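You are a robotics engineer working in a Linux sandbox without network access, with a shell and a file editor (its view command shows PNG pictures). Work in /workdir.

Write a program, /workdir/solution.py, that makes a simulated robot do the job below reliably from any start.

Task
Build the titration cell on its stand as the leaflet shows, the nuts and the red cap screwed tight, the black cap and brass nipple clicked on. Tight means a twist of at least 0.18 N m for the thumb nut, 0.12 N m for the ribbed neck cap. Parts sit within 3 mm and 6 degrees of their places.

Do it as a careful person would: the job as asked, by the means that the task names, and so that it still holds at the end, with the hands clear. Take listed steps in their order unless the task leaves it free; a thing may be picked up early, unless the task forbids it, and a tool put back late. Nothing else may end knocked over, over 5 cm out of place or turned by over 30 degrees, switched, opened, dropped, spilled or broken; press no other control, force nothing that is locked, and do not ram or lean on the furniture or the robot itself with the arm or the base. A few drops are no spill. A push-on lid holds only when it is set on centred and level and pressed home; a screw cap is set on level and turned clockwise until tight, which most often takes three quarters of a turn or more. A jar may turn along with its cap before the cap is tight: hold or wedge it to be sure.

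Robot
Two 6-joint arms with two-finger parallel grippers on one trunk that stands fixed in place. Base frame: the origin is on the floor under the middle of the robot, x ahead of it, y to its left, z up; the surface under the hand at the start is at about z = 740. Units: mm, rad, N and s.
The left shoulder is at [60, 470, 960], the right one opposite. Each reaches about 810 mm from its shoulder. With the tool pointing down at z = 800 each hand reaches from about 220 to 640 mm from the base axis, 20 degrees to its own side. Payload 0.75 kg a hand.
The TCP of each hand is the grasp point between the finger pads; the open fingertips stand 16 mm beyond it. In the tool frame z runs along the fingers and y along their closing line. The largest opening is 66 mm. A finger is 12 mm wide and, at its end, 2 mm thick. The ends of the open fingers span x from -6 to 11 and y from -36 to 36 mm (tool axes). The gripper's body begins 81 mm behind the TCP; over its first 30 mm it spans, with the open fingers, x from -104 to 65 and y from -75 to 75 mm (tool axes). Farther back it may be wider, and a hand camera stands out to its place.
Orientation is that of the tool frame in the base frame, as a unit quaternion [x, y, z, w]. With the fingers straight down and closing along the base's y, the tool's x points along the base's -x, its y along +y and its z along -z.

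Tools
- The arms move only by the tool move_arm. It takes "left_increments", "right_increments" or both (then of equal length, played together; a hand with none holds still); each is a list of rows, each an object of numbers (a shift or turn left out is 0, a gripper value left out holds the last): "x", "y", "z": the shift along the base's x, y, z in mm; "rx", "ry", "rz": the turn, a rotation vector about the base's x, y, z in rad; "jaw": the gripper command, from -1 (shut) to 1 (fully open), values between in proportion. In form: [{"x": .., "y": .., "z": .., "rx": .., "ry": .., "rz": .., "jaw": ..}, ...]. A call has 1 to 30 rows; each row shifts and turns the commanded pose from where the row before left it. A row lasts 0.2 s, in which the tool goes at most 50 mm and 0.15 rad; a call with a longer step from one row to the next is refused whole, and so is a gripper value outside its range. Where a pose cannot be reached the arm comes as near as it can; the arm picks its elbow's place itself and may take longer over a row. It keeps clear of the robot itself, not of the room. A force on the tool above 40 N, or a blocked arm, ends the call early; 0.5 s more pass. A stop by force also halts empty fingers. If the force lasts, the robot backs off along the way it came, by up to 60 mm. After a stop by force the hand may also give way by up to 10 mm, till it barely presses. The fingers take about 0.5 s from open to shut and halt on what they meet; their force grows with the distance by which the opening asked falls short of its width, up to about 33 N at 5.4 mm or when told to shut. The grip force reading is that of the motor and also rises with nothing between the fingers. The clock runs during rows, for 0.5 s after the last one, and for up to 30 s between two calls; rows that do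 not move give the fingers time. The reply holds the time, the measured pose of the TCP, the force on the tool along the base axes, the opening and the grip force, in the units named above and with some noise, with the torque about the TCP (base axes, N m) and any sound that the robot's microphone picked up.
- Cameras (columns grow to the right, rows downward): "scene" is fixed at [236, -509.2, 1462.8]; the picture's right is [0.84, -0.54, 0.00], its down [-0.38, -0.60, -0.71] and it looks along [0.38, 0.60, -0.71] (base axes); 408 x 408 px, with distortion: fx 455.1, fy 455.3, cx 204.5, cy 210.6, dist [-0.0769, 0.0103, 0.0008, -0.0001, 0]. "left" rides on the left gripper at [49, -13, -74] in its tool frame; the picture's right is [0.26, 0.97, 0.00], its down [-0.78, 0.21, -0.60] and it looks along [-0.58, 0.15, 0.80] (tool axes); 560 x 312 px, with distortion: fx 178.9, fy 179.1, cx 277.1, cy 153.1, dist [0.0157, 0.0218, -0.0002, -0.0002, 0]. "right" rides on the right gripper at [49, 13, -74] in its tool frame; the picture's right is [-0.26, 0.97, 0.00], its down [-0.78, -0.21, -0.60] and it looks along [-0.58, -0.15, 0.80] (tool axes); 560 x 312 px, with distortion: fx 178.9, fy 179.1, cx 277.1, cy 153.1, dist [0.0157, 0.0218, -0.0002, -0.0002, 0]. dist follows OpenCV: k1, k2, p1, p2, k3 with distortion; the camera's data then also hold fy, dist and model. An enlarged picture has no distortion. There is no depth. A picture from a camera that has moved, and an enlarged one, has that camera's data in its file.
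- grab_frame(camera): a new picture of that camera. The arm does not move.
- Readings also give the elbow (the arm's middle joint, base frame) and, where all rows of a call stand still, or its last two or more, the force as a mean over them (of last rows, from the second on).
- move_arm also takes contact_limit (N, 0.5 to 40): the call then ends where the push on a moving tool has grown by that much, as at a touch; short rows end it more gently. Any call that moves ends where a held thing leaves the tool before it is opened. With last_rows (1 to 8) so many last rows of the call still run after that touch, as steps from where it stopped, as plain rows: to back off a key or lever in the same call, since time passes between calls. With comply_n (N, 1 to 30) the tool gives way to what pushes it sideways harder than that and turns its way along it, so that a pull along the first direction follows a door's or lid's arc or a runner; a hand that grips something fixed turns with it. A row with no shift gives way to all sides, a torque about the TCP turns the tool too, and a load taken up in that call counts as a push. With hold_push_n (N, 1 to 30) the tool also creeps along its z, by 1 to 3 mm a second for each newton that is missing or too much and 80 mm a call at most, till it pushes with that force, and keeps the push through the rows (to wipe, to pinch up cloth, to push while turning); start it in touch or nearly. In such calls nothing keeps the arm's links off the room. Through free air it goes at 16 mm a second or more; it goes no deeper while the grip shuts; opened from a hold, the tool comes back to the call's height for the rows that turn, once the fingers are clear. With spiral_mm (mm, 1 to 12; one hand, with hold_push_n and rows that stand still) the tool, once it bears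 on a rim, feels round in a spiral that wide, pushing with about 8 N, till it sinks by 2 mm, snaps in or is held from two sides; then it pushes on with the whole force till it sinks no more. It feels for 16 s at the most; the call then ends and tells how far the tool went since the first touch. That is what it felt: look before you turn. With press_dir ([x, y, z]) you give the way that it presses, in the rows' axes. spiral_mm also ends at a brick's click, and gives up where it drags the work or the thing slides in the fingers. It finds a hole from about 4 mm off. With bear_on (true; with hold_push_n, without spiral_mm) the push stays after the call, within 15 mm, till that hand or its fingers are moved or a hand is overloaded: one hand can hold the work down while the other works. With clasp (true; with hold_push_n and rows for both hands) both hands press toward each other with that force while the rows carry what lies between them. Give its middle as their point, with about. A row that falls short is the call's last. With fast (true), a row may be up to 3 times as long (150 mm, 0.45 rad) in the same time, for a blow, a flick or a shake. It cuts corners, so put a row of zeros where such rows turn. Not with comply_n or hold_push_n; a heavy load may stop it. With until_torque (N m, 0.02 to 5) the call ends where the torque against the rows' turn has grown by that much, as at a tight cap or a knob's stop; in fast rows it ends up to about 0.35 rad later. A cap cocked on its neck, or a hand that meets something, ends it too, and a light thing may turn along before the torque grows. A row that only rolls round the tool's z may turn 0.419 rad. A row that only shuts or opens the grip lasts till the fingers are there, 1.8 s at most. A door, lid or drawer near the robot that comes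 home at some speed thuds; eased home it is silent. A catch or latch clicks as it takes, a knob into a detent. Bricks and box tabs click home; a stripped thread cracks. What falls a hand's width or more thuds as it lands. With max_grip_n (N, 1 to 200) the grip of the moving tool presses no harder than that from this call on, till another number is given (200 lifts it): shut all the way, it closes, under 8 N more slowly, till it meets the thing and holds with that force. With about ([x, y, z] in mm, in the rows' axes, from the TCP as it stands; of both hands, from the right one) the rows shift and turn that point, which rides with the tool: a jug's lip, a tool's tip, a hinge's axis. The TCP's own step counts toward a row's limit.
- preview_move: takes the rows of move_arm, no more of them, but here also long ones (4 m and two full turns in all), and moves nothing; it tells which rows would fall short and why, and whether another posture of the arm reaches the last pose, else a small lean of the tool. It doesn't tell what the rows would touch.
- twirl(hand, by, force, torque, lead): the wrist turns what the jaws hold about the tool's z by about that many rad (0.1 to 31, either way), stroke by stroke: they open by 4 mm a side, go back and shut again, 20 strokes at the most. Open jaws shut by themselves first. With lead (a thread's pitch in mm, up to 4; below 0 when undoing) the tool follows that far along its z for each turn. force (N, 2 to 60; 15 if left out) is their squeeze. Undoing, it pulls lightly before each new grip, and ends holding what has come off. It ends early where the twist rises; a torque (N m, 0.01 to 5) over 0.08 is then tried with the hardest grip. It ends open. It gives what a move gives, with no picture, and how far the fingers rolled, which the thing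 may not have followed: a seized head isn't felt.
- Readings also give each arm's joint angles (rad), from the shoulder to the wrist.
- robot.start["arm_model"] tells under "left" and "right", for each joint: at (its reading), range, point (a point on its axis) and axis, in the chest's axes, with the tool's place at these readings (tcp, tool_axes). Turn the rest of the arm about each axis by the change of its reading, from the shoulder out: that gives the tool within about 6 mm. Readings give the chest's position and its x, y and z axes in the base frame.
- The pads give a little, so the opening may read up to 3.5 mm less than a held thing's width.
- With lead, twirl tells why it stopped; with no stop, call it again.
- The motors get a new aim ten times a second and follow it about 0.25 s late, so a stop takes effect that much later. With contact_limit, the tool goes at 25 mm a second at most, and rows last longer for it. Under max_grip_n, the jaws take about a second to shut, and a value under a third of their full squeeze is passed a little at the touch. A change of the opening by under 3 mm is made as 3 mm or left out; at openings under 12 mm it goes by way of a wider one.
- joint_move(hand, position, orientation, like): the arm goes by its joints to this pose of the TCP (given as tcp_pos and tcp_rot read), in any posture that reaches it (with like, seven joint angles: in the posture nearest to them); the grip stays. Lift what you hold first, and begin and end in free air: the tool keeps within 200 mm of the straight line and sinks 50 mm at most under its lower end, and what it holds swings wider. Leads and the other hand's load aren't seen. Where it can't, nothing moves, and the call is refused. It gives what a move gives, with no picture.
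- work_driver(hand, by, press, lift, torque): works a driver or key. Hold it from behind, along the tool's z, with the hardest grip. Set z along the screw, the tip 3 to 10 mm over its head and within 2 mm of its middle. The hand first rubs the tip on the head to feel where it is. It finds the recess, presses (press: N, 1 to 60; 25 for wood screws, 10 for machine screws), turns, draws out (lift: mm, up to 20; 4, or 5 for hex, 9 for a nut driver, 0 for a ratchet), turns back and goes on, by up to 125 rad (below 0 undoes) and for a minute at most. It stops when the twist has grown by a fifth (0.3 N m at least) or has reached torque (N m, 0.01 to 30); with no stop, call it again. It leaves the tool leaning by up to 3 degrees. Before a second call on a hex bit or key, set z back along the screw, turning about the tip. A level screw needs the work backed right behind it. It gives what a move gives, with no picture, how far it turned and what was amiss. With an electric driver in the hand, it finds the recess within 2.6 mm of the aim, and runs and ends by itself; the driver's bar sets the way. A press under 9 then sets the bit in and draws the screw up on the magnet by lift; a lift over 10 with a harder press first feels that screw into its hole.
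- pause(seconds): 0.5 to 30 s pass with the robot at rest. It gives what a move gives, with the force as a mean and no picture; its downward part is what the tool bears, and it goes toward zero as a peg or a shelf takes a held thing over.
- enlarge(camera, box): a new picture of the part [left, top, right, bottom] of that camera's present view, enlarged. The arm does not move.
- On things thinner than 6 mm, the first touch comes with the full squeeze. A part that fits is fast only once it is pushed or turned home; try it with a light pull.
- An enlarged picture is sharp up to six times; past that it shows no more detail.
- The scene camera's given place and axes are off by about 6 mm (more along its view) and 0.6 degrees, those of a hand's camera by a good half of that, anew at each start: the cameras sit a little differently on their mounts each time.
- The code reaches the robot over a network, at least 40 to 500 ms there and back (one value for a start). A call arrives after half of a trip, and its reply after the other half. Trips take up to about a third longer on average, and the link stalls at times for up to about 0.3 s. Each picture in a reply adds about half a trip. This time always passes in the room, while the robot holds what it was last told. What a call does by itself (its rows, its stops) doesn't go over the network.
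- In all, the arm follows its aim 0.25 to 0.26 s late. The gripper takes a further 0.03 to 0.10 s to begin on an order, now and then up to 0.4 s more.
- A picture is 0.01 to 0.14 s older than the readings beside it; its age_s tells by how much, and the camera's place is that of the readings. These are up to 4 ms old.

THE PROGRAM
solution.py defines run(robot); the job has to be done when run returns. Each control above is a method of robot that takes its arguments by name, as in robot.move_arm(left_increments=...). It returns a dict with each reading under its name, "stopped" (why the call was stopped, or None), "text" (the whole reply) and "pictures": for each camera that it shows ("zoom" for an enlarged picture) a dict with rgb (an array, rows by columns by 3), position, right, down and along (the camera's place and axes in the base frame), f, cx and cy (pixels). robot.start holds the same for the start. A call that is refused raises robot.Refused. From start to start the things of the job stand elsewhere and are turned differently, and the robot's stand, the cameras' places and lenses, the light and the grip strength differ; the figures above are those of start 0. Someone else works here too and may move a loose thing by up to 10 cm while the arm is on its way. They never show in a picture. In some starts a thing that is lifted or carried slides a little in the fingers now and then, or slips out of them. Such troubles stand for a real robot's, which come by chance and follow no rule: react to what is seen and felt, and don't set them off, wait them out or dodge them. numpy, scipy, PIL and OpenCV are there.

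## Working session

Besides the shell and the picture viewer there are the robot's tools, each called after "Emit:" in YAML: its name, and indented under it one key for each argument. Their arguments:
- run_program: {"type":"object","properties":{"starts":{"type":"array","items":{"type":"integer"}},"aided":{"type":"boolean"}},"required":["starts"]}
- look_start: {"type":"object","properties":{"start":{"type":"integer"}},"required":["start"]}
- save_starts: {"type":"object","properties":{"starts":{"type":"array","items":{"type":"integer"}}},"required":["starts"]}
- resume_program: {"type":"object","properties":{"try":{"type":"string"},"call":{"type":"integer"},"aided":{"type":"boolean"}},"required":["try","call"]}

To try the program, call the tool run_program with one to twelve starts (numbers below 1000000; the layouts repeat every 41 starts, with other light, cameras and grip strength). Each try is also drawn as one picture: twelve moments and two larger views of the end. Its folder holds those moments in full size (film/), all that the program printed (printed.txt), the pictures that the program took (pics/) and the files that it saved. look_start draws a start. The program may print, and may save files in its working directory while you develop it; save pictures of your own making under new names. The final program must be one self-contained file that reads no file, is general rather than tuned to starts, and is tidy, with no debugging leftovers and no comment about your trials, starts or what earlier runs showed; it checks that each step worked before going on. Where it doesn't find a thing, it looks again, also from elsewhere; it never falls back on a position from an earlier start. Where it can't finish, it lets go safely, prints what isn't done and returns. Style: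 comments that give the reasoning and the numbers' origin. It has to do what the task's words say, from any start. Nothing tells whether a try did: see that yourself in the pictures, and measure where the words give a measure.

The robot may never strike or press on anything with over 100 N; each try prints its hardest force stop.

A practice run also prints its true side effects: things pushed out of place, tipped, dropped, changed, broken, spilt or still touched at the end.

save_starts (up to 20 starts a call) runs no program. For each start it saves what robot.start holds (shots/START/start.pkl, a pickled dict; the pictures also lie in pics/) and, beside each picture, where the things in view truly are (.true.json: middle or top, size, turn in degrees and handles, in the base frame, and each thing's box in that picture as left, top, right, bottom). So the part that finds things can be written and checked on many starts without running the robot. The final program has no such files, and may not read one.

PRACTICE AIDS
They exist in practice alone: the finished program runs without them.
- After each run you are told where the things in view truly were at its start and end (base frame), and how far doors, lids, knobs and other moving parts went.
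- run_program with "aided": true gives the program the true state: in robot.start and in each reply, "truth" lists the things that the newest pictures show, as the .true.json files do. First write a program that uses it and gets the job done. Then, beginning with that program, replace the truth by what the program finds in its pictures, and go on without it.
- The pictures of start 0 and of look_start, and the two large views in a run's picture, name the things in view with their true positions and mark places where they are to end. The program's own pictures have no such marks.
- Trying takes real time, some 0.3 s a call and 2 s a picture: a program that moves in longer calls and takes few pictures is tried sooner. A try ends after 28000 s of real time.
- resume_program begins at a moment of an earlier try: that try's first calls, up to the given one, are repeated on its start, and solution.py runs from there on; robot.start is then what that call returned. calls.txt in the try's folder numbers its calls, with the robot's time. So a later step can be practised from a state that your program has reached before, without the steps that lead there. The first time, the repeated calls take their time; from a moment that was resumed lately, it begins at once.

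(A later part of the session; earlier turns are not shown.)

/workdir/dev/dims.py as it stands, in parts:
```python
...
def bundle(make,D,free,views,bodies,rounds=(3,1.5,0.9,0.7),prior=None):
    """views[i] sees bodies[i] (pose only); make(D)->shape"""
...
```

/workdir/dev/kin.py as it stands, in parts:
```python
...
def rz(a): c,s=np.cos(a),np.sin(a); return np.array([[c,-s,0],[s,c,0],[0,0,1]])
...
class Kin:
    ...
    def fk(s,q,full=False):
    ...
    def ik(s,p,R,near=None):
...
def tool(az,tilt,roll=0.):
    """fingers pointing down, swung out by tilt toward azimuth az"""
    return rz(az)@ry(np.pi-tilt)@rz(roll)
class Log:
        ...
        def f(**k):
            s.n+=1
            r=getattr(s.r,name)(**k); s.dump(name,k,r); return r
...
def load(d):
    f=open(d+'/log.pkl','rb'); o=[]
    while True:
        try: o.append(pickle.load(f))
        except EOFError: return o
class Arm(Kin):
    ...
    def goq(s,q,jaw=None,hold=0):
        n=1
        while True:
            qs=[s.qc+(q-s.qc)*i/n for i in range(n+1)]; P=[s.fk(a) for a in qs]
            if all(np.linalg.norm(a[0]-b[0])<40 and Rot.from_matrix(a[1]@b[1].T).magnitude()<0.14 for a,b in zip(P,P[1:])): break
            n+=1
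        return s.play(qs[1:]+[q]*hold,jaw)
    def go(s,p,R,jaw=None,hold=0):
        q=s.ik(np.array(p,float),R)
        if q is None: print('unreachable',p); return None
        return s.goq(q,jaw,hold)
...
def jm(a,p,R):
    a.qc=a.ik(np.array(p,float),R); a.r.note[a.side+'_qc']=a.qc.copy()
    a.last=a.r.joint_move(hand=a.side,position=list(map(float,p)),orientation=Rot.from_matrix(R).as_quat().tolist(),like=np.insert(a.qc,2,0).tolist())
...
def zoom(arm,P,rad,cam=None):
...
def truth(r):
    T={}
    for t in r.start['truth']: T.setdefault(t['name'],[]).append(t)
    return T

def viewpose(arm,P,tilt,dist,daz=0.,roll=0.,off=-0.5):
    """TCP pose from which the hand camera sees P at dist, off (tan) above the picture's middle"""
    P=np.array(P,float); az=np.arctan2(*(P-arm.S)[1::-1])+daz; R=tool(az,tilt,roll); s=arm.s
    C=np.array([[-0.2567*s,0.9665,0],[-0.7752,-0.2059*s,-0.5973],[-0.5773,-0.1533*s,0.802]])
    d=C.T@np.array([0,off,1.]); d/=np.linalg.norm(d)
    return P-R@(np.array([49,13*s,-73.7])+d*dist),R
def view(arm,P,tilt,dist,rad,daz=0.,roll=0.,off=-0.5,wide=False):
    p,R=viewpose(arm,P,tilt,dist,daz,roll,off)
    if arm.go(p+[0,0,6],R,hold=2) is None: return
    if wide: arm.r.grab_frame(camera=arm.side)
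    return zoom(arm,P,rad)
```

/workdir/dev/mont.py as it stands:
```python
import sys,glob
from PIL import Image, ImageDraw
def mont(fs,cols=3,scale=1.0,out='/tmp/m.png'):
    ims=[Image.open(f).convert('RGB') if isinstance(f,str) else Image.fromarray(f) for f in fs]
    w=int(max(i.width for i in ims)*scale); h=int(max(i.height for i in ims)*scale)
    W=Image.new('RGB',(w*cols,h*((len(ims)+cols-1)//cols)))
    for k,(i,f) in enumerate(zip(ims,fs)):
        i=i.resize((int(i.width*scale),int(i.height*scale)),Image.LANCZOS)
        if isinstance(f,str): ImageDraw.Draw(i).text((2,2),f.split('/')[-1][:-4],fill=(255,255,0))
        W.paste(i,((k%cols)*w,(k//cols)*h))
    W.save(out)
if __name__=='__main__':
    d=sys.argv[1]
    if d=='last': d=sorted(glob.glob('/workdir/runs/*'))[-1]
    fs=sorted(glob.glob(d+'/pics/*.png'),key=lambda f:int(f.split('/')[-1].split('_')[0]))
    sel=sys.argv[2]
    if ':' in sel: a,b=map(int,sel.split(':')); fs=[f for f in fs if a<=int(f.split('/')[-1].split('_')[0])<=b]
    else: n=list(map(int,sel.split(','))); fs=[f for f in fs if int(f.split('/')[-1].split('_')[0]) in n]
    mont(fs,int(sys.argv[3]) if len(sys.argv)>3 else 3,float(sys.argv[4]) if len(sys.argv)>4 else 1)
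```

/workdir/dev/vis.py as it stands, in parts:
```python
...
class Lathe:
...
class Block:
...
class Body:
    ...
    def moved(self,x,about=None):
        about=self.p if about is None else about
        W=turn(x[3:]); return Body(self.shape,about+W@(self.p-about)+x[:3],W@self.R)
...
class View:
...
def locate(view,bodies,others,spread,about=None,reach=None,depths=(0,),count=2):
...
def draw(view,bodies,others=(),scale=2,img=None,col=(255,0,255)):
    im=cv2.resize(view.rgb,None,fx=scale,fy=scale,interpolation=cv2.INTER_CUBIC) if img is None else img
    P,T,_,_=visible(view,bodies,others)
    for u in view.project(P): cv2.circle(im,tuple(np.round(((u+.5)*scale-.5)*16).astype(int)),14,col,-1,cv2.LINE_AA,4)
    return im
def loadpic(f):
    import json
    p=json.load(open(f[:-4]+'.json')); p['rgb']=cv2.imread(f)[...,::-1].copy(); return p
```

View /tmp/m.png

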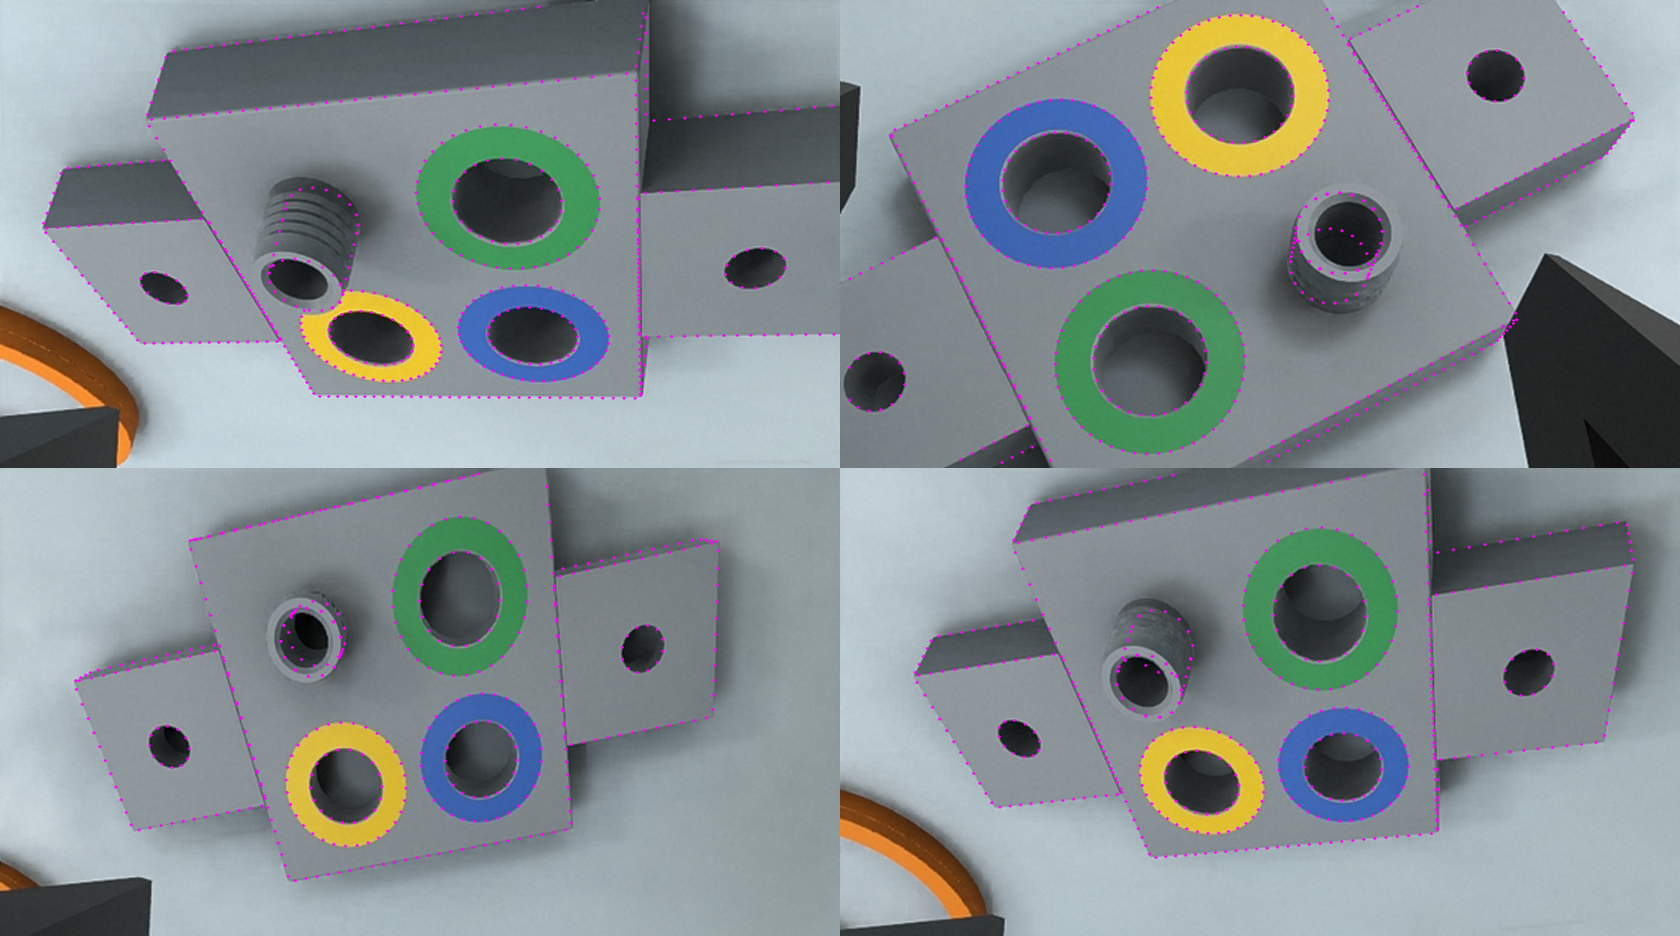

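```bash
cd /workdir; cat > solution.py <<'EOF'
import sys; sys.path.insert(0,'/workdir/dev')
from kin import *
def run(robot):
    r=Log(robot); L=Arm(r,'left'); R=Arm(r,'right'); T=truth(r)
    rng=np.random.default_rng(1)
    jm(L,[350,330,1000],tool(-0.5,0))
    jm(R,[350,-300,1000],tool(0.5,0))
    def views(A,P,n,rad,zmin,tag,dist):
        r.note['tag']=tag; k=0; tries=0
        while k<n and tries<2000:
            tries+=1
            flip=k>=n*0.7
            args=(rng.uniform(0,0.9),rng.uniform(*dist)); kw=dict(daz=rng.uniform(-.5,.5),roll=(rng.uniform(-.7,.7) if not flip else rng.uniform(1.5,2.9)),off=-0.4)
            p,Rm=viewpose(A,P,*args,**kw); q=A.ik(p,Rm)
            if q is None or p[2]<zmin or q[2]<0.45 or abs(q[5])>2.95 or q[4]<0.2 or abs(q[3])>1.2 or q[2]>2.5: continue
            if min(A.fk(A.qc+(q-A.qc)*t)[0][2] for t in np.linspace(0,1,8))<zmin-15: continue
            view(A,P,*args,rad,**kw); k+=1
            if k%3==0:
                A.goq(A.qc+rng.normal(size=6)*np.array([.012,.01,.015,.03,.03,.03]),hold=1); zoom(A,P,rad)
    h=T['cell head'][0]['centre']; s=T['cell stand'][0]['centre']
    views(L,[h[0],h[1],752],15,62,880,'head',(200,260))
    L.go([400,250,1020],tool(-0.5,0))
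    views(L,[s[0],s[1],800],15,95,960,'stand',(260,330))
    L.go([400,250,1020],tool(-0.5,0))
    L.go([350,330,1000],tool(-0.5,0))
    R.go([400,-100,1030],tool(0.8,0.3))
    views(R,[s[0],s[1],800],15,95,960,'stand',(260,330))
    R.go([400,-100,1030],tool(0.8,0.3))
    t=(np.array(T['joint sleeve'][1]['centre'])+T['small stir bar'][0]['centre'])/2
    views(R,[t[0],t[1],750],15,85,920,'tray',(240,300))
EOF
```

```text
(no output)
```

Emit:
run_program:
  starts: [0,1,2,3]
  aided: true

```text
start 0: the program ran to its end; ended at 230 s after 168 calls; force stops 0; side effects: none; picture: runs/012_start0/film.png
truly, at the start (base frame, mm): cell stand middle [466.0, 80.0, 813.0], turned -92.0 degrees; cell cup middle [625.0, 138.0, 777.0], turned -81.0 degrees; cell gasket middle [417.0, 219.0, 745.0], turned -93.0 degrees; cell head middle [359.0, 355.0, 754.0], turned -86.0 degrees; spacer middle [514.0, -58.0, 784.0], turned -90.0 degrees; spacer middle [514.0, -113.0, 784.0], turned -90.0 degrees; small stir bar middle [514.0, -168.0, 756.0], turned -90.0 degrees; joint sleeve middle [459.0, -58.0, 754.0], turned -90.0 degrees; joint sleeve middle [459.0, -113.0, 754.0], turned -90.0 degrees; joint sleeve middle [459.0, -168.0, 754.0], turned -90.0 degrees; septum plug middle [459.0, -223.0, 751.0], turned -90.0 degrees; generator electrode middle [653.0, -80.0, 806.0], turned -90.0 degrees; indicator electrode middle [653.0, -180.0, 810.0], turned -90.0 degrees; gas inlet middle [653.0, -30.0, 807.0], turned -90.0 degrees; bead tube middle [653.0, -130.0, 848.0], turned -90.0 degrees; vent stopper middle [514.0, -223.0, 754.0], turned -90.0 degrees
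truly, at the end (base frame, mm): cell stand middle [466.0, 80.0, 813.0], turned -92.0 degrees; cell cup middle [625.0, 138.0, 777.0], turned -81.0 degrees; cell gasket middle [417.0, 219.0, 745.0], turned -93.0 degrees; cell head middle [359.0, 355.0, 754.0], turned -86.0 degrees; spacer middle [514.0, -58.0, 784.0], turned -90.0 degrees; spacer middle [514.0, -113.0, 784.0], turned -90.0 degrees; small stir bar middle [514.0, -168.0, 756.0], turned -90.0 degrees; joint sleeve middle [459.0, -58.0, 754.0], turned -90.0 degrees; joint sleeve middle [459.0, -113.0, 754.0], turned -90.0 degrees; joint sleeve middle [459.0, -168.0, 754.0], turned -90.0 degrees; septum plug middle [459.0, -223.0, 751.0], turned -90.0 degrees; generator electrode middle [653.0, -80.0, 806.0], turned -90.0 degrees; indicator electrode middle [653.0, -180.0, 810.0], turned -90.0 degrees; gas inlet middle [653.0, -30.0, 807.0], turned -90.0 degrees; bead tube middle [653.0, -130.0, 848.0], turned -90.0 degrees; vent stopper middle [514.0, -223.0, 754.0], turned -90.0 degrees

start 1: the program ran to its end; ended at 257 s after 170 calls; force stops 0; side effects: none; picture: runs/012_start1/film.png
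truly, at the start (base frame, mm): cell stand middle [447.0, 98.0, 813.0], turned -92.0 degrees; cell cup middle [583.0, 144.0, 777.0], turned -68.0 degrees; cell gasket middle [412.0, 250.0, 745.0], turned -103.0 degrees; cell head middle [463.0, 417.0, 754.0], turned -85.0 degrees; spacer middle [475.0, -70.0, 784.0], turned -107.0 degrees; spacer middle [460.0, -123.0, 784.0], turned -107.0 degrees; small stir bar middle [444.0, -176.0, 756.0], turned -107.0 degrees; joint sleeve middle [422.0, -55.0, 754.0], turned -107.0 degrees; joint sleeve middle [407.0, -108.0, 754.0], turned -107.0 degrees; joint sleeve middle [391.0, -160.0, 754.0], turned -107.0 degrees; septum plug middle [376.0, -213.0, 751.0], turned -107.0 degrees; generator electrode middle [644.0, -132.0, 806.0], turned -105.0 degrees; indicator electrode middle [618.0, -228.0, 810.0], turned -105.0 degrees; gas inlet middle [657.0, -84.0, 807.0], turned -105.0 degrees; bead tube middle [631.0, -180.0, 848.0], turned -105.0 degrees; vent stopper middle [428.0, -229.0, 754.0], turned -107.0 degrees
truly, at the end (base frame, mm): cell stand middle [447.0, 98.0, 813.0], turned -92.0 degrees; cell cup middle [583.0, 144.0, 777.0], turned -68.0 degrees; cell gasket middle [412.0, 250.0, 745.0], turned -103.0 degrees; cell head middle [463.0, 417.0, 754.0], turned -85.0 degrees; spacer middle [475.0, -70.0, 784.0], turned -107.0 degrees; spacer middle [460.0, -123.0, 784.0], turned -107.0 degrees; small stir bar middle [444.0, -176.0, 756.0], turned -107.0 degrees; joint sleeve middle [422.0, -55.0, 754.0], turned -107.0 degrees; joint sleeve middle [407.0, -108.0, 754.0], turned -107.0 degrees; joint sleeve middle [391.0, -160.0, 754.0], turned -107.0 degrees; septum plug middle [376.0, -213.0, 751.0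], turned -107.0 degrees; generator electrode middle [644.0, -132.0, 806.0], turned -105.0 degrees; indicator electrode middle [618.0, -228.0, 810.0], turned -105.0 degrees; gas inlet middle [657.0, -84.0, 807.0], turned -105.0 degrees; bead tube middle [631.0, -180.0, 848.0], turned -105.0 degrees; vent stopper middle [428.0, -229.0, 754.0], turned -107.0 degrees

start 2: the program ran to its end; ended at 218 s after 169 calls; force stops 0; side effects: none; picture: runs/012_start2/film.png
truly, at the start (base frame, mm): cell stand middle [524.0, 76.0, 813.0], turned -78.0 degrees; cell cup middle [625.0, 241.0, 777.0], turned -68.0 degrees; cell gasket middle [369.0, 151.0, 745.0], turned -77.0 degrees; cell head middle [458.0, 390.0, 754.0], turned -64.0 degrees; spacer middle [443.0, -90.0, 784.0], turned -63.0 degrees; spacer middle [468.0, -139.0, 784.0], turned -63.0 degrees; small stir bar middle [493.0, -188.0, 756.0], turned -63.0 degrees; joint sleeve middle [394.0, -115.0, 754.0], turned -63.0 degrees; joint sleeve middle [419.0, -164.0, 754.0], turned -63.0 degrees; joint sleeve middle [444.0, -213.0, 754.0], turned -63.0 degrees; septum plug middle [469.0, -262.0, 751.0], turned -63.0 degrees; generator electrode middle [638.0, -131.0, 806.0], turned -75.0 degrees; indicator electrode middle [663.0, -227.0, 810.0], turned -75.0 degrees; gas inlet middle [626.0, -82.0, 807.0], turned -75.0 degrees; bead tube middle [651.0, -179.0, 848.0], turned -75.0 degrees; vent stopper middle [518.0, -237.0, 754.0], turned -63.0 degrees
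truly, at the end (base frame, mm): cell stand middle [524.0, 76.0, 813.0], turned -78.0 degrees; cell cup middle [625.0, 241.0, 777.0], turned -68.0 degrees; cell gasket middle [369.0, 151.0, 745.0], turned -77.0 degrees; cell head middle [458.0, 390.0, 754.0], turned -64.0 degrees; spacer middle [443.0, -90.0, 784.0], turned -63.0 degrees; spacer middle [468.0, -139.0, 784.0], turned -63.0 degrees; small stir bar middle [493.0, -188.0, 756.0], turned -63.0 degrees; joint sleeve middle [394.0, -115.0, 754.0], turned -63.0 degrees; joint sleeve middle [419.0, -164.0, 754.0], turned -63.0 degrees; joint sleeve middle [444.0, -213.0, 754.0], turned -63.0 degrees; septum plug middle [469.0, -262.0, 751.0], turned -63.0 degrees; generator electrode middle [638.0, -131.0, 806.0], turned -75.0 degrees; indicator electrode middle [663.0, -227.0, 810.0], turned -75.0 degrees; gas inlet middle [626.0, -82.0, 807.0], turned -75.0 degrees; bead tube middle [651.0, -179.0, 848.0], turned -75.0 degrees; vent stopper middle [518.0, -237.0, 754.0], turned -63.0 degrees

start 3: the program ran to its end; ended at 228 s after 169 calls; force stops 0; side effects: none; picture: runs/012_start3/film.png
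truly, at the start (base frame, mm): cell stand middle [468.0, 82.0, 813.0], turned -81.0 degrees; cell cup middle [644.0, 215.0, 777.0], turned -90.0 degrees; cell gasket middle [483.0, 231.0, 745.0], turned -86.0 degrees; cell head middle [483.0, 368.0, 754.0], turned -92.0 degrees; spacer middle [444.0, -84.0, 784.0], turned -55.0 degrees; spacer middle [476.0, -129.0, 784.0], turned -55.0 degrees; small stir bar middle [508.0, -174.0, 756.0], turned -55.0 degrees; joint sleeve middle [400.0, -116.0, 754.0], turned -55.0 degrees; joint sleeve middle [431.0, -161.0, 754.0], turned -55.0 degrees; joint sleeve middle [463.0, -206.0, 754.0], turned -55.0 degrees; septum plug middle [495.0, -250.0, 751.0], turned -55.0 degrees; generator electrode middle [652.0, -124.0, 806.0], turned -98.0 degrees; indicator electrode middle [639.0, -223.0, 810.0], turned -98.0 degrees; gas inlet middle [659.0, -74.0, 807.0], turned -98.0 degrees; bead tube middle [645.0, -173.0, 848.0], turned -98.0 degrees; vent stopper middle [540.0, -219.0, 754.0], turned -55.0 degrees
truly, at the end (base frame, mm): cell stand middle [468.0, 82.0, 813.0], turned -81.0 degrees; cell cup middle [644.0, 215.0, 777.0], turned -90.0 degrees; cell gasket middle [483.0, 231.0, 745.0], turned -86.0 degrees; cell head middle [483.0, 368.0, 754.0], turned -92.0 degrees; spacer middle [444.0, -84.0, 784.0], turned -55.0 degrees; spacer middle [476.0, -129.0, 784.0], turned -55.0 degrees; small stir bar middle [508.0, -174.0, 756.0], turned -55.0 degrees; joint sleeve middle [400.0, -116.0, 754.0], turned -55.0 degrees; joint sleeve middle [431.0, -161.0, 754.0], turned -55.0 degrees; joint sleeve middle [463.0, -206.0, 754.0], turned -55.0 degrees; septum plug middle [495.0, -250.0, 751.0], turned -55.0 degrees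; generator electrode middle [652.0, -124.0, 806.0], turned -98.0 degrees; indicator electrode middle [639.0, -223.0, 810.0], turned -98.0 degrees; gas inlet middle [659.0, -74.0, 807.0], turned -98.0 degrees; bead tube middle [645.0, -173.0, 848.0], turned -98.0 degrees; vent stopper middle [540.0, -219.0, 754.0], turned -55.0 degrees
```

```bash
cd /workdir; ls -la --time-style=full-iso runs/012*/solution.py runs/012*/log.pkl | cut -c30-; ls runs/012_start0/pics/*.png | sed 's/.*\///;s/_zoom.png//' | tr '\n' ' '; python3 - <<'EOF'
import sys,glob; sys.path.insert(0,'dev')
from mont import mont
fs=sorted(glob.glob('runs/012_start2/pics/*zoom.png'))
mont([fs[i] for i in (22,28,37,41,45,50,58,62,78)],3)
EOF
```

```text
13 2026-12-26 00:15:44.438831199 +0000 runs/012_start0/log.pkl
92 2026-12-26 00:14:02.855454515 +0000 runs/012_start0/solution.py
33 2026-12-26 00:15:51.322831450 +0000 runs/012_start1/log.pkl
92 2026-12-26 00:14:02.434833400 +0000 runs/012_start1/solution.py
96 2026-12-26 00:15:45.398831234 +0000 runs/012_start2/log.pkl
92 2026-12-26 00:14:03.074093662 +0000 runs/012_start2/solution.py
92 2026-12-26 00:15:44.818831213 +0000 runs/012_start3/log.pkl
92 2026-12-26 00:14:02.993314826 +0000 runs/012_start3/solution.py
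000_left.png 000_right.png 000_scene.png 005 007 009 012 014 017 019 021 024 027 029 031 034 036 039 041 045 047 050 052 056 058 061 063 066 068 071 073 075 078 080 083 085 088 090 093 095 097 100 102 108 111 113 115 117 120 122 124 126 129 131 133 136 138 140 143 145 147 149 152 155 157 160 162 164 166 169 171 173 175 177 179 182 184 186 189 191 193 195 197 
```

View /tmp/m.png

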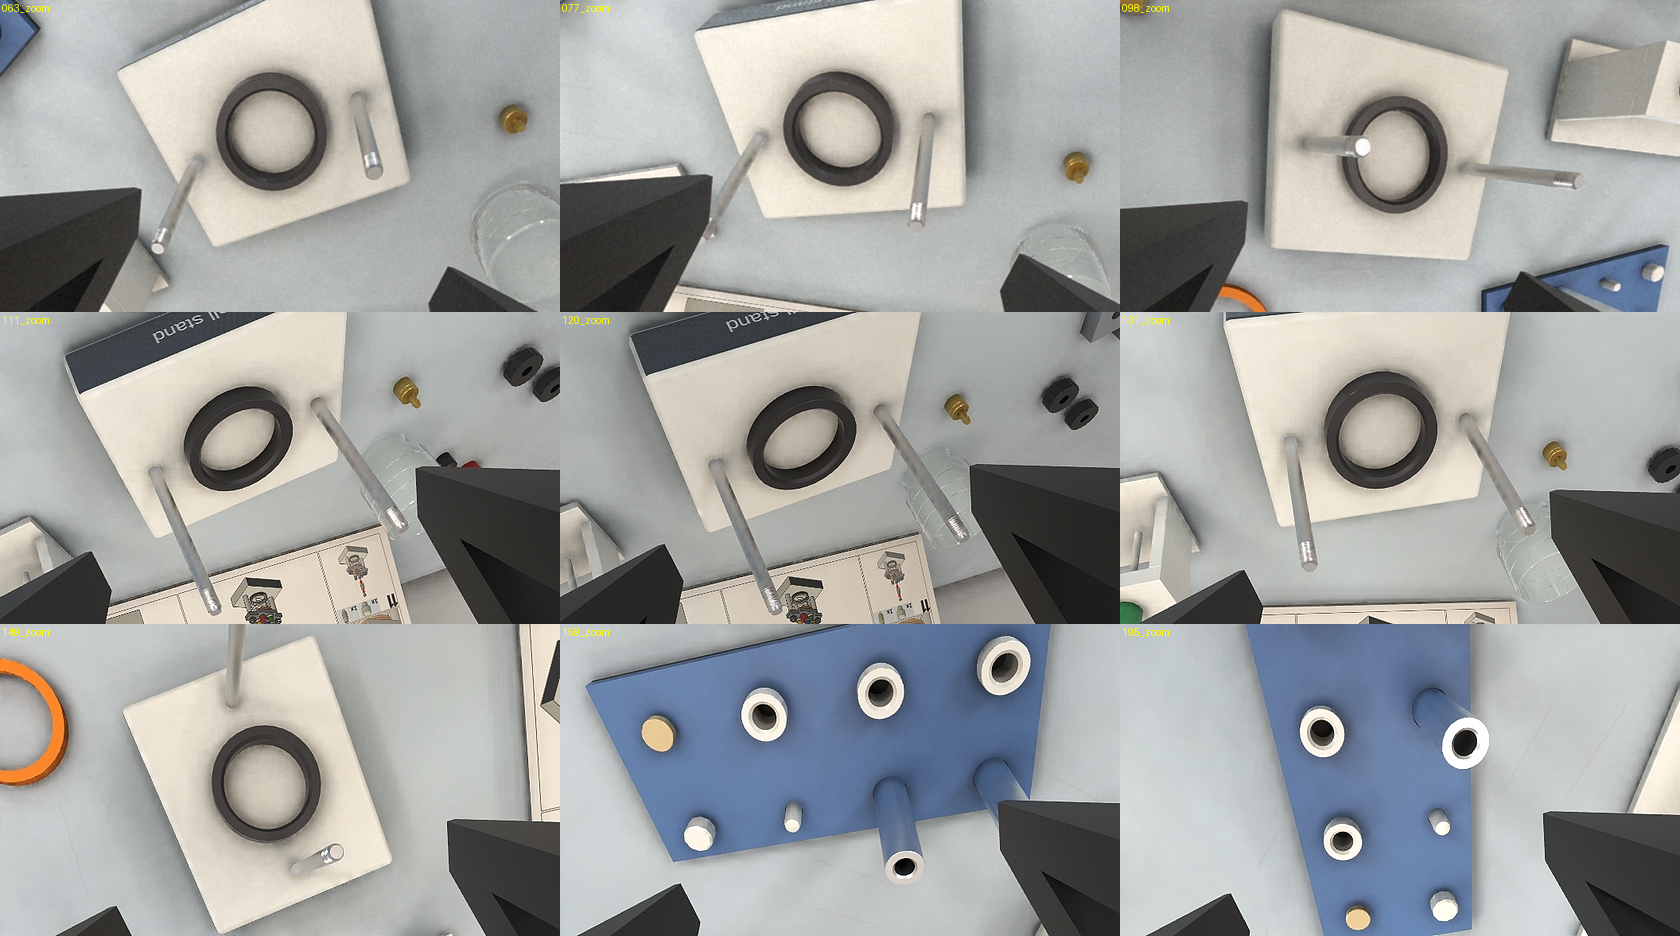

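```bash
cd /workdir; cat >> dev/dims.py <<'EOF'
import glob
from kin import load,Kin,readq
def pictures(d):
    o=load(d); fs=sorted([f for f in glob.glob(d+'/pics/*.png') if not f.split('/')[-1].startswith('000_')],key=lambda f:int(f.split('/')[-1].split('_')[0]))
    out=[]; last=o[0][3]; k=0
    for n,name,kw,r,note in o[1:]:
        if 'left_tcp_pos' in r: last=r
        for c in r['pictures']:
            out.append(dict(file=fs[k],cam=kw.get('camera'),read=last,note=note,n=n)); k+=1
    return o[0][3],out
def tr(start,name,i=0):
    t=[t for t in start['truth'] if t['name']==name][i]; return np.array(t['centre']),np.radians(t['yaw'])
EOF
cat > /tmp/h.py <<'EOF'
import sys; sys.path.insert(0,'/workdir/dev')
from dims import *
def stand(D):
    H,cy=D['H'],D['cy']
    S=[Block([-D['a'],-D['b'],0],[D['a'],D['b'],H]),Lathe([(D['ri'],H),(D['ro'],H),(D['ro'],D['rt']),(D['rc'],D['rt']),(D['ri'],D['rz'])],(0,cy,0))]
    for x in (-55,55): S.append(Lathe([(0,H),(D['rp'],H),(D['rp'],D['top']-2),(2.6,D['top']),(0,D['top'])],(x,cy,0)))
    return S
D=dict(a=75,b=65,H=33,cy=12,ri=27,ro=35,rt=45,rc=29,rz=42,rp=4,top=147)
V=[];B=[]
for run in (0,2):
    st,pics=pictures('runs/012_start%d'%run); c,yaw=tr(st,'cell stand')
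    for p in [p for p in pics if p['note']['tag']=='stand'][::7]:
        v=View(loadpic(p['file'])); b=Body(stand(D),[c[0],c[1],740],rz(yaw))
        x,s,H,n=locate(v,[b],[],[15,15,15,.03,.03,.03],reach=25,depths=(-10,0,10),count=2);  V.append(v);B.append(b.moved(x))
for k in range(2): D=bundle(stand,D,list(D),V,B,(6,5,3,2,1.5,1,.7))
for b in B: print(b.p.round(1),np.degrees(Rot.from_matrix(b.R).as_euler('xyz')).round(2))
mont([draw(v,[b],scale=1.5) for v,b in list(zip(V,B))[1::3]],2)
EOF
time python3 /tmp/h.py
```

```text
support 0.56 rms 0.59 a=79.39(0.07) b=68.26(0.07) H=33.72(0.20) cy=-1.31(0.07) ri=29.32(0.37) ro=37.57(0.05) rt=47.61(0.22) rc=28.12(0.06) rz=46.23(0.47) rp=0.00(0.02) top=147.60(0.30)
support 0.58 rms 0.55 a=79.51(0.07) b=68.52(0.07) H=34.12(0.20) cy=-2.14(0.08) ri=26.56(1.00) ro=39.15(0.06) rt=46.97(0.23) rc=25.95(1.00) rz=48.58(1.00) rp=0.00(0.02) top=148.44(0.31)
[464.6  68.3 722. ] [ 8.000e-02 -1.140e+00 -9.286e+01]
[469.2  86.8 734.5] [  1.     2.85 -88.71]
[463.9  64.2 730.5] [  0.28  -1.28 -91.98]
[472.5  90.8 728.3] [ 5.700e-01  8.000e-02 -9.216e+01]
[473.3  89.5 723.7] [ 7.400e-01  2.000e-02 -9.253e+01]
[468.6  95.7 729.3] [ -0.77   1.13 -91.37]
[532.7  65.1 725.7] [ -2.26  -1.84 -76.86]
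[522.6  63.8 725.5] [ -2.75  -1.44 -77.64]
[519.3  63.  721.8] [ -1.12  -4.14 -76.85]
[531.5  67.5 714.7] [ -3.45   2.88 -84.05]
[526.3  91.3 728.1] [ -3.95   4.06 -83.09]
[521.1  79.3 724.7] [ -4.93   1.79 -83.04]
real	0m17.344s
user	0m18.891s
sys	0m0.200s
```

View /tmp/m.png

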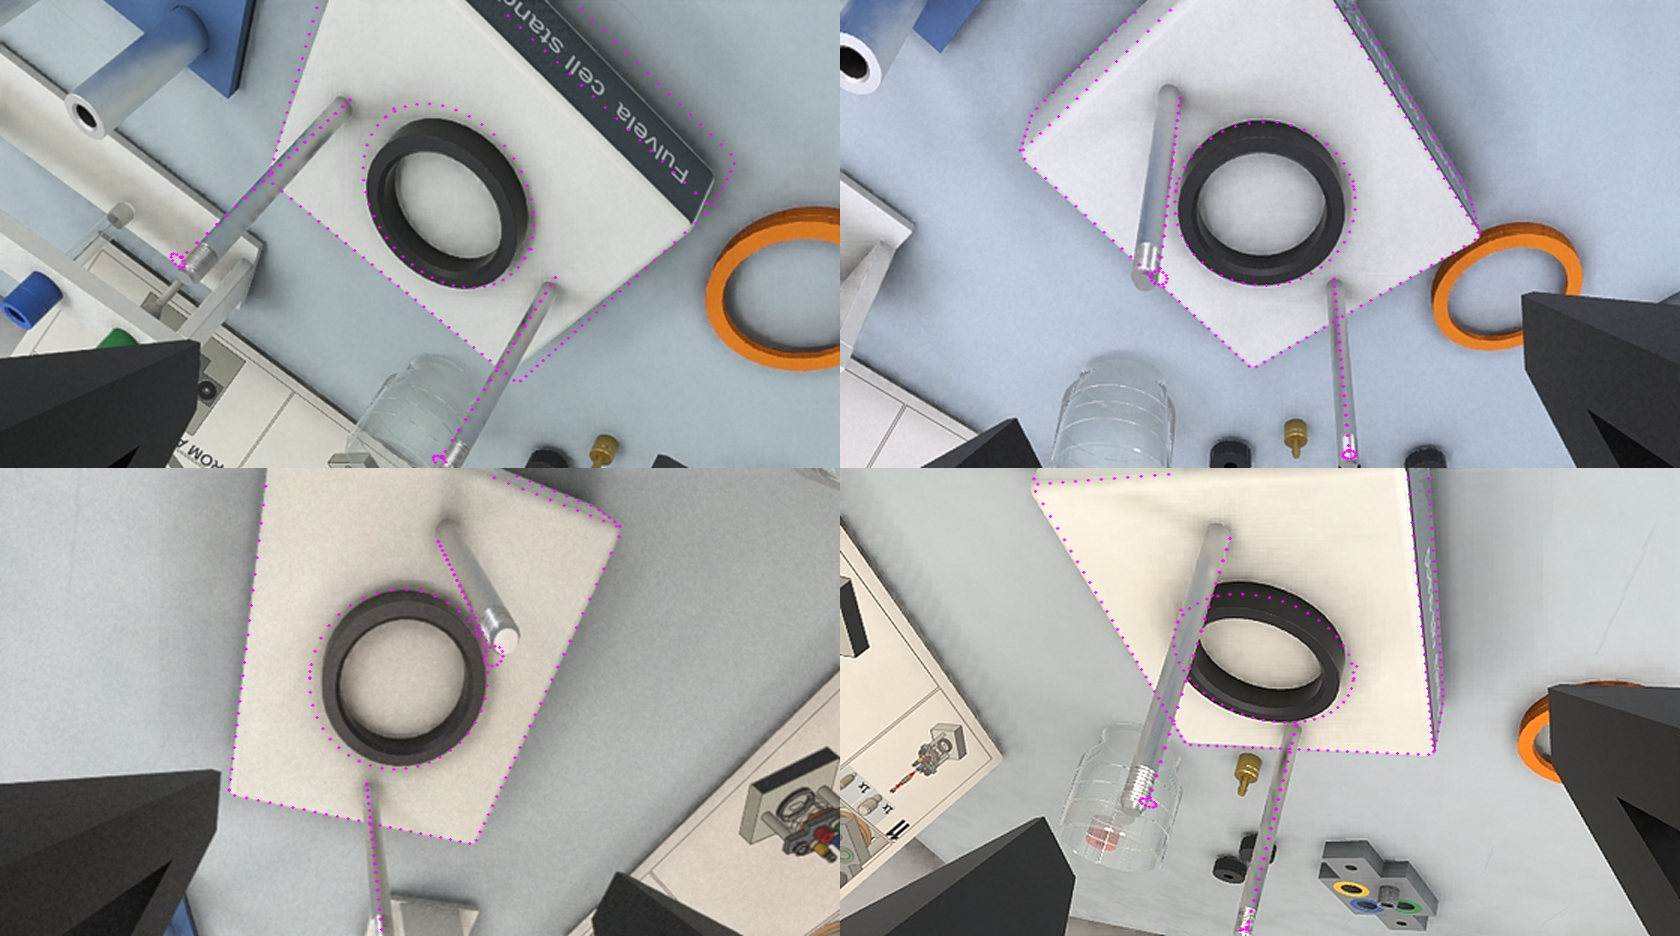

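```bash
cd /workdir; sed -i "s/^D=dict.*/D=dict(a=74.3,b=64.3,H=36,cy=0,ri=25,ro=33.5,rt=48,rc=27.5,rz=45,rp=4,top=147)/; s/for k in range(2): D=bundle(stand,D,list(D),V,B,(6,5,3,2,1.5,1,.7))/D=bundle(stand,D,['H','ri','ro','rt','rc','rz'],V,B,(4,3,2,1.5)); D=bundle(stand,D,[k for k in D if k!='top'],V,B,(1.5,1,.7,.7))/" /tmp/h.py; python3 /tmp/h.py; cp /tmp/m.png /tmp/m1.png
cat > /tmp/t.py <<'EOF'
import sys; sys.path.insert(0,'/workdir/dev')
from dims import *
def tray(D):
    H=D['H']
    S=[Block([-D['a'],-D['b'],0],[D['a'],D['b'],H])]
    for x in (-82.5,-27.5,27.5): S.append(Lathe([(5.5,4),(D['s1'],4),(D['s1'],D['sz']),(D['s2'],D['sz']),(D['s2'],D['st']),(D['sc'],D['st']),(D['si'],D['sd'])],(x,-27.5,0)))
    for x in (-82.5,-27.5): S.append(Lathe([(4.6,4),(D['p1'],4),(D['p1'],D['pt']),(D['pc'],D['pt']),(D['pi'],D['pd'])],(x,27.5,0)))
    S.append(Lathe([(0,4),(D['b1'],4),(D['b1'],D['bz']),(D['b2'],D['bt']),(0,D['bt'])],(27.5,27.5,0)))
    S.append(Lathe([(0,4),(5,4),(5,D['ez']),(D['e1'],D['ez']),(D['e1'],D['et']),(0,D['et'])],(82.5,-27.5,0)))
    S.append(Lathe([(0,4),(5,4),(5,D['vz']),(D['v1'],D['vz']),(D['v1'],D['vt']-1),(D['v1']-1,D['vt']),(0,D['vt'])],(82.5,27.5,0)))
    return S
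D=dict(H=8,a=110,b=55,s1=8.3,sz=14,s2=10.5,st=25,sc=7.3,si=5.7,sd=23,p1=9,pt=83.5,pc=6.2,pi=4.7,pd=82,b1=4.3,bz=26,b2=3,bt=29,ez=13,e1=7.5,et=19,vz=13,v1=8,vt=25)
V=[];B=[]
for run in (0,2,3):
    st,pics=pictures('runs/012_start%d'%run); c,yaw=tr(st,'small stir bar'); c=c-rz(yaw)@[27.5,27.5,0]
    for p in [p for p in pics if p['note']['tag']=='tray'][::5]:
        v=View(loadpic(p['file'])); b=Body(tray(D),[c[0],c[1],740],rz(yaw))
        x,s,H,n=locate(v,[b],[],[15,15,15,.05,.05,.05],reach=25,depths=(-10,0,10),count=2);  V.append(v);B.append(b.moved(x))
D=bundle(tray,D,['H','a','b','st','pt'],V,B,(5,4,3,2,1.5)); D=bundle(tray,D,list(D),V,B,(1.5,1,.7,.7))
for b in B: print(b.p.round(1),np.degrees(Rot.from_matrix(b.R).as_euler('xyz')).round(2))
from PIL import Image
a=np.array(Image.open('/tmp/m1.png'))
mont([a[:468,:840],a[468:,840:]]+[draw(v,[b],scale=1.5) for v,b in list(zip(V,B))[1::7]],2)
EOF
python3 /tmp/t.py
```

```text
support 0.77 rms 0.56 H=37.79(0.09) ri=26.47(0.09) ro=33.79(0.03) rt=51.97(0.08) rc=27.90(0.04) rz=40.03(0.19)
support 0.69 rms 0.40 a=74.62(0.06) b=64.33(0.05) H=37.87(0.12) cy=-0.06(0.05) ri=26.50(0.09) ro=33.80(0.04) rt=52.03(0.10) rc=28.39(0.05) rz=40.13(0.19) rp=3.92(0.02)
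[459.5  74.  741.3] [ -0.87  -0.9  -93.08]
[466.1  86.  737.8] [ -0.28   0.47 -91.86]
[463.   77.7 742.9] [ -0.4   -1.16 -92.49]
[463.8  81.4 740.5] [  0.22  -0.27 -92.27]
[464.4  79.5 740.6] [  0.22  -0.46 -92.56]
[463.2  84.9 741. ] [ 4.100e-01  9.000e-02 -9.165e+01]
[521.8  73.2 737.6] [ -2.23  -1.93 -76.99]
[518.5  69.7 738.8] [ -2.41  -1.94 -77.59]
[517.7  68.9 738.7] [ -2.32  -1.52 -77.4 ]
[517.   62.1 727. ] [ -3.64   2.02 -84.04]
[521.4  72.6 739.1] [ -4.56   3.03 -83.11]
[513.9  73.4 737.3] [ -5.14   2.05 -83.08]
support 0.70 rms 0.85 H=4.00(0.06) a=111.28(0.05) b=52.21(0.02) st=15.68(0.08) pt=83.13(0.06)
support 0.59 rms 0.49 H=3.59(0.08) a=110.43(0.06) b=52.25(0.03) s1=7.65(0.08) sz=15.59(1.00) s2=10.32(1.00) st=12.28(0.24) sc=5.07(0.06) si=5.59(0.03) sd=23.34(0.12) p1=8.94(0.02) pt=82.44(0.12) pc=4.37(0.04) pi=4.42(0.08) pd=81.98(0.17) b1=4.00(0.04) bz=27.55(0.15) b2=3.76(0.06) bt=27.54(0.15) ez=13.21(0.23) e1=7.52(0.05) et=18.12(0.16) vz=13.53(0.21) v1=7.86(0.04) vt=24.57(0.13)
[ 484.1 -139.4  739.6] [ -0.72  -0.83 -89.42]
[ 482.1 -135.1  739.8] [  0.46   0.13 -88.8 ]
[ 486.1 -138.2  742.3] [-3.000e-02 -8.100e-01 -8.979e+01]
[ 486.5 -138.8  740.4] [ -0.49  -0.55 -89.54]
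[ 444.3 -184.   736.5] [ -2.48   1.7  -69.59]
[ 443.2 -181.   737.2] [ -3.04   2.07 -69.24]
[ 449.7 -182.2  739.9] [ -3.34   2.12 -69.2 ]
[ 446.1 -172.1  744.9] [  0.79  -2.64 -66.28]
[ 465.1 -171.7  736.4] [ -2.1    1.48 -55.77]
[ 468.1 -170.2  734. ] [ -0.45   1.94 -55.89]
[ 466.8 -179.3  734.6] [ -2.4    0.56 -56.4 ]
[ 464.7 -176.   735.7] [ -3.56   1.22 -55.83]
```

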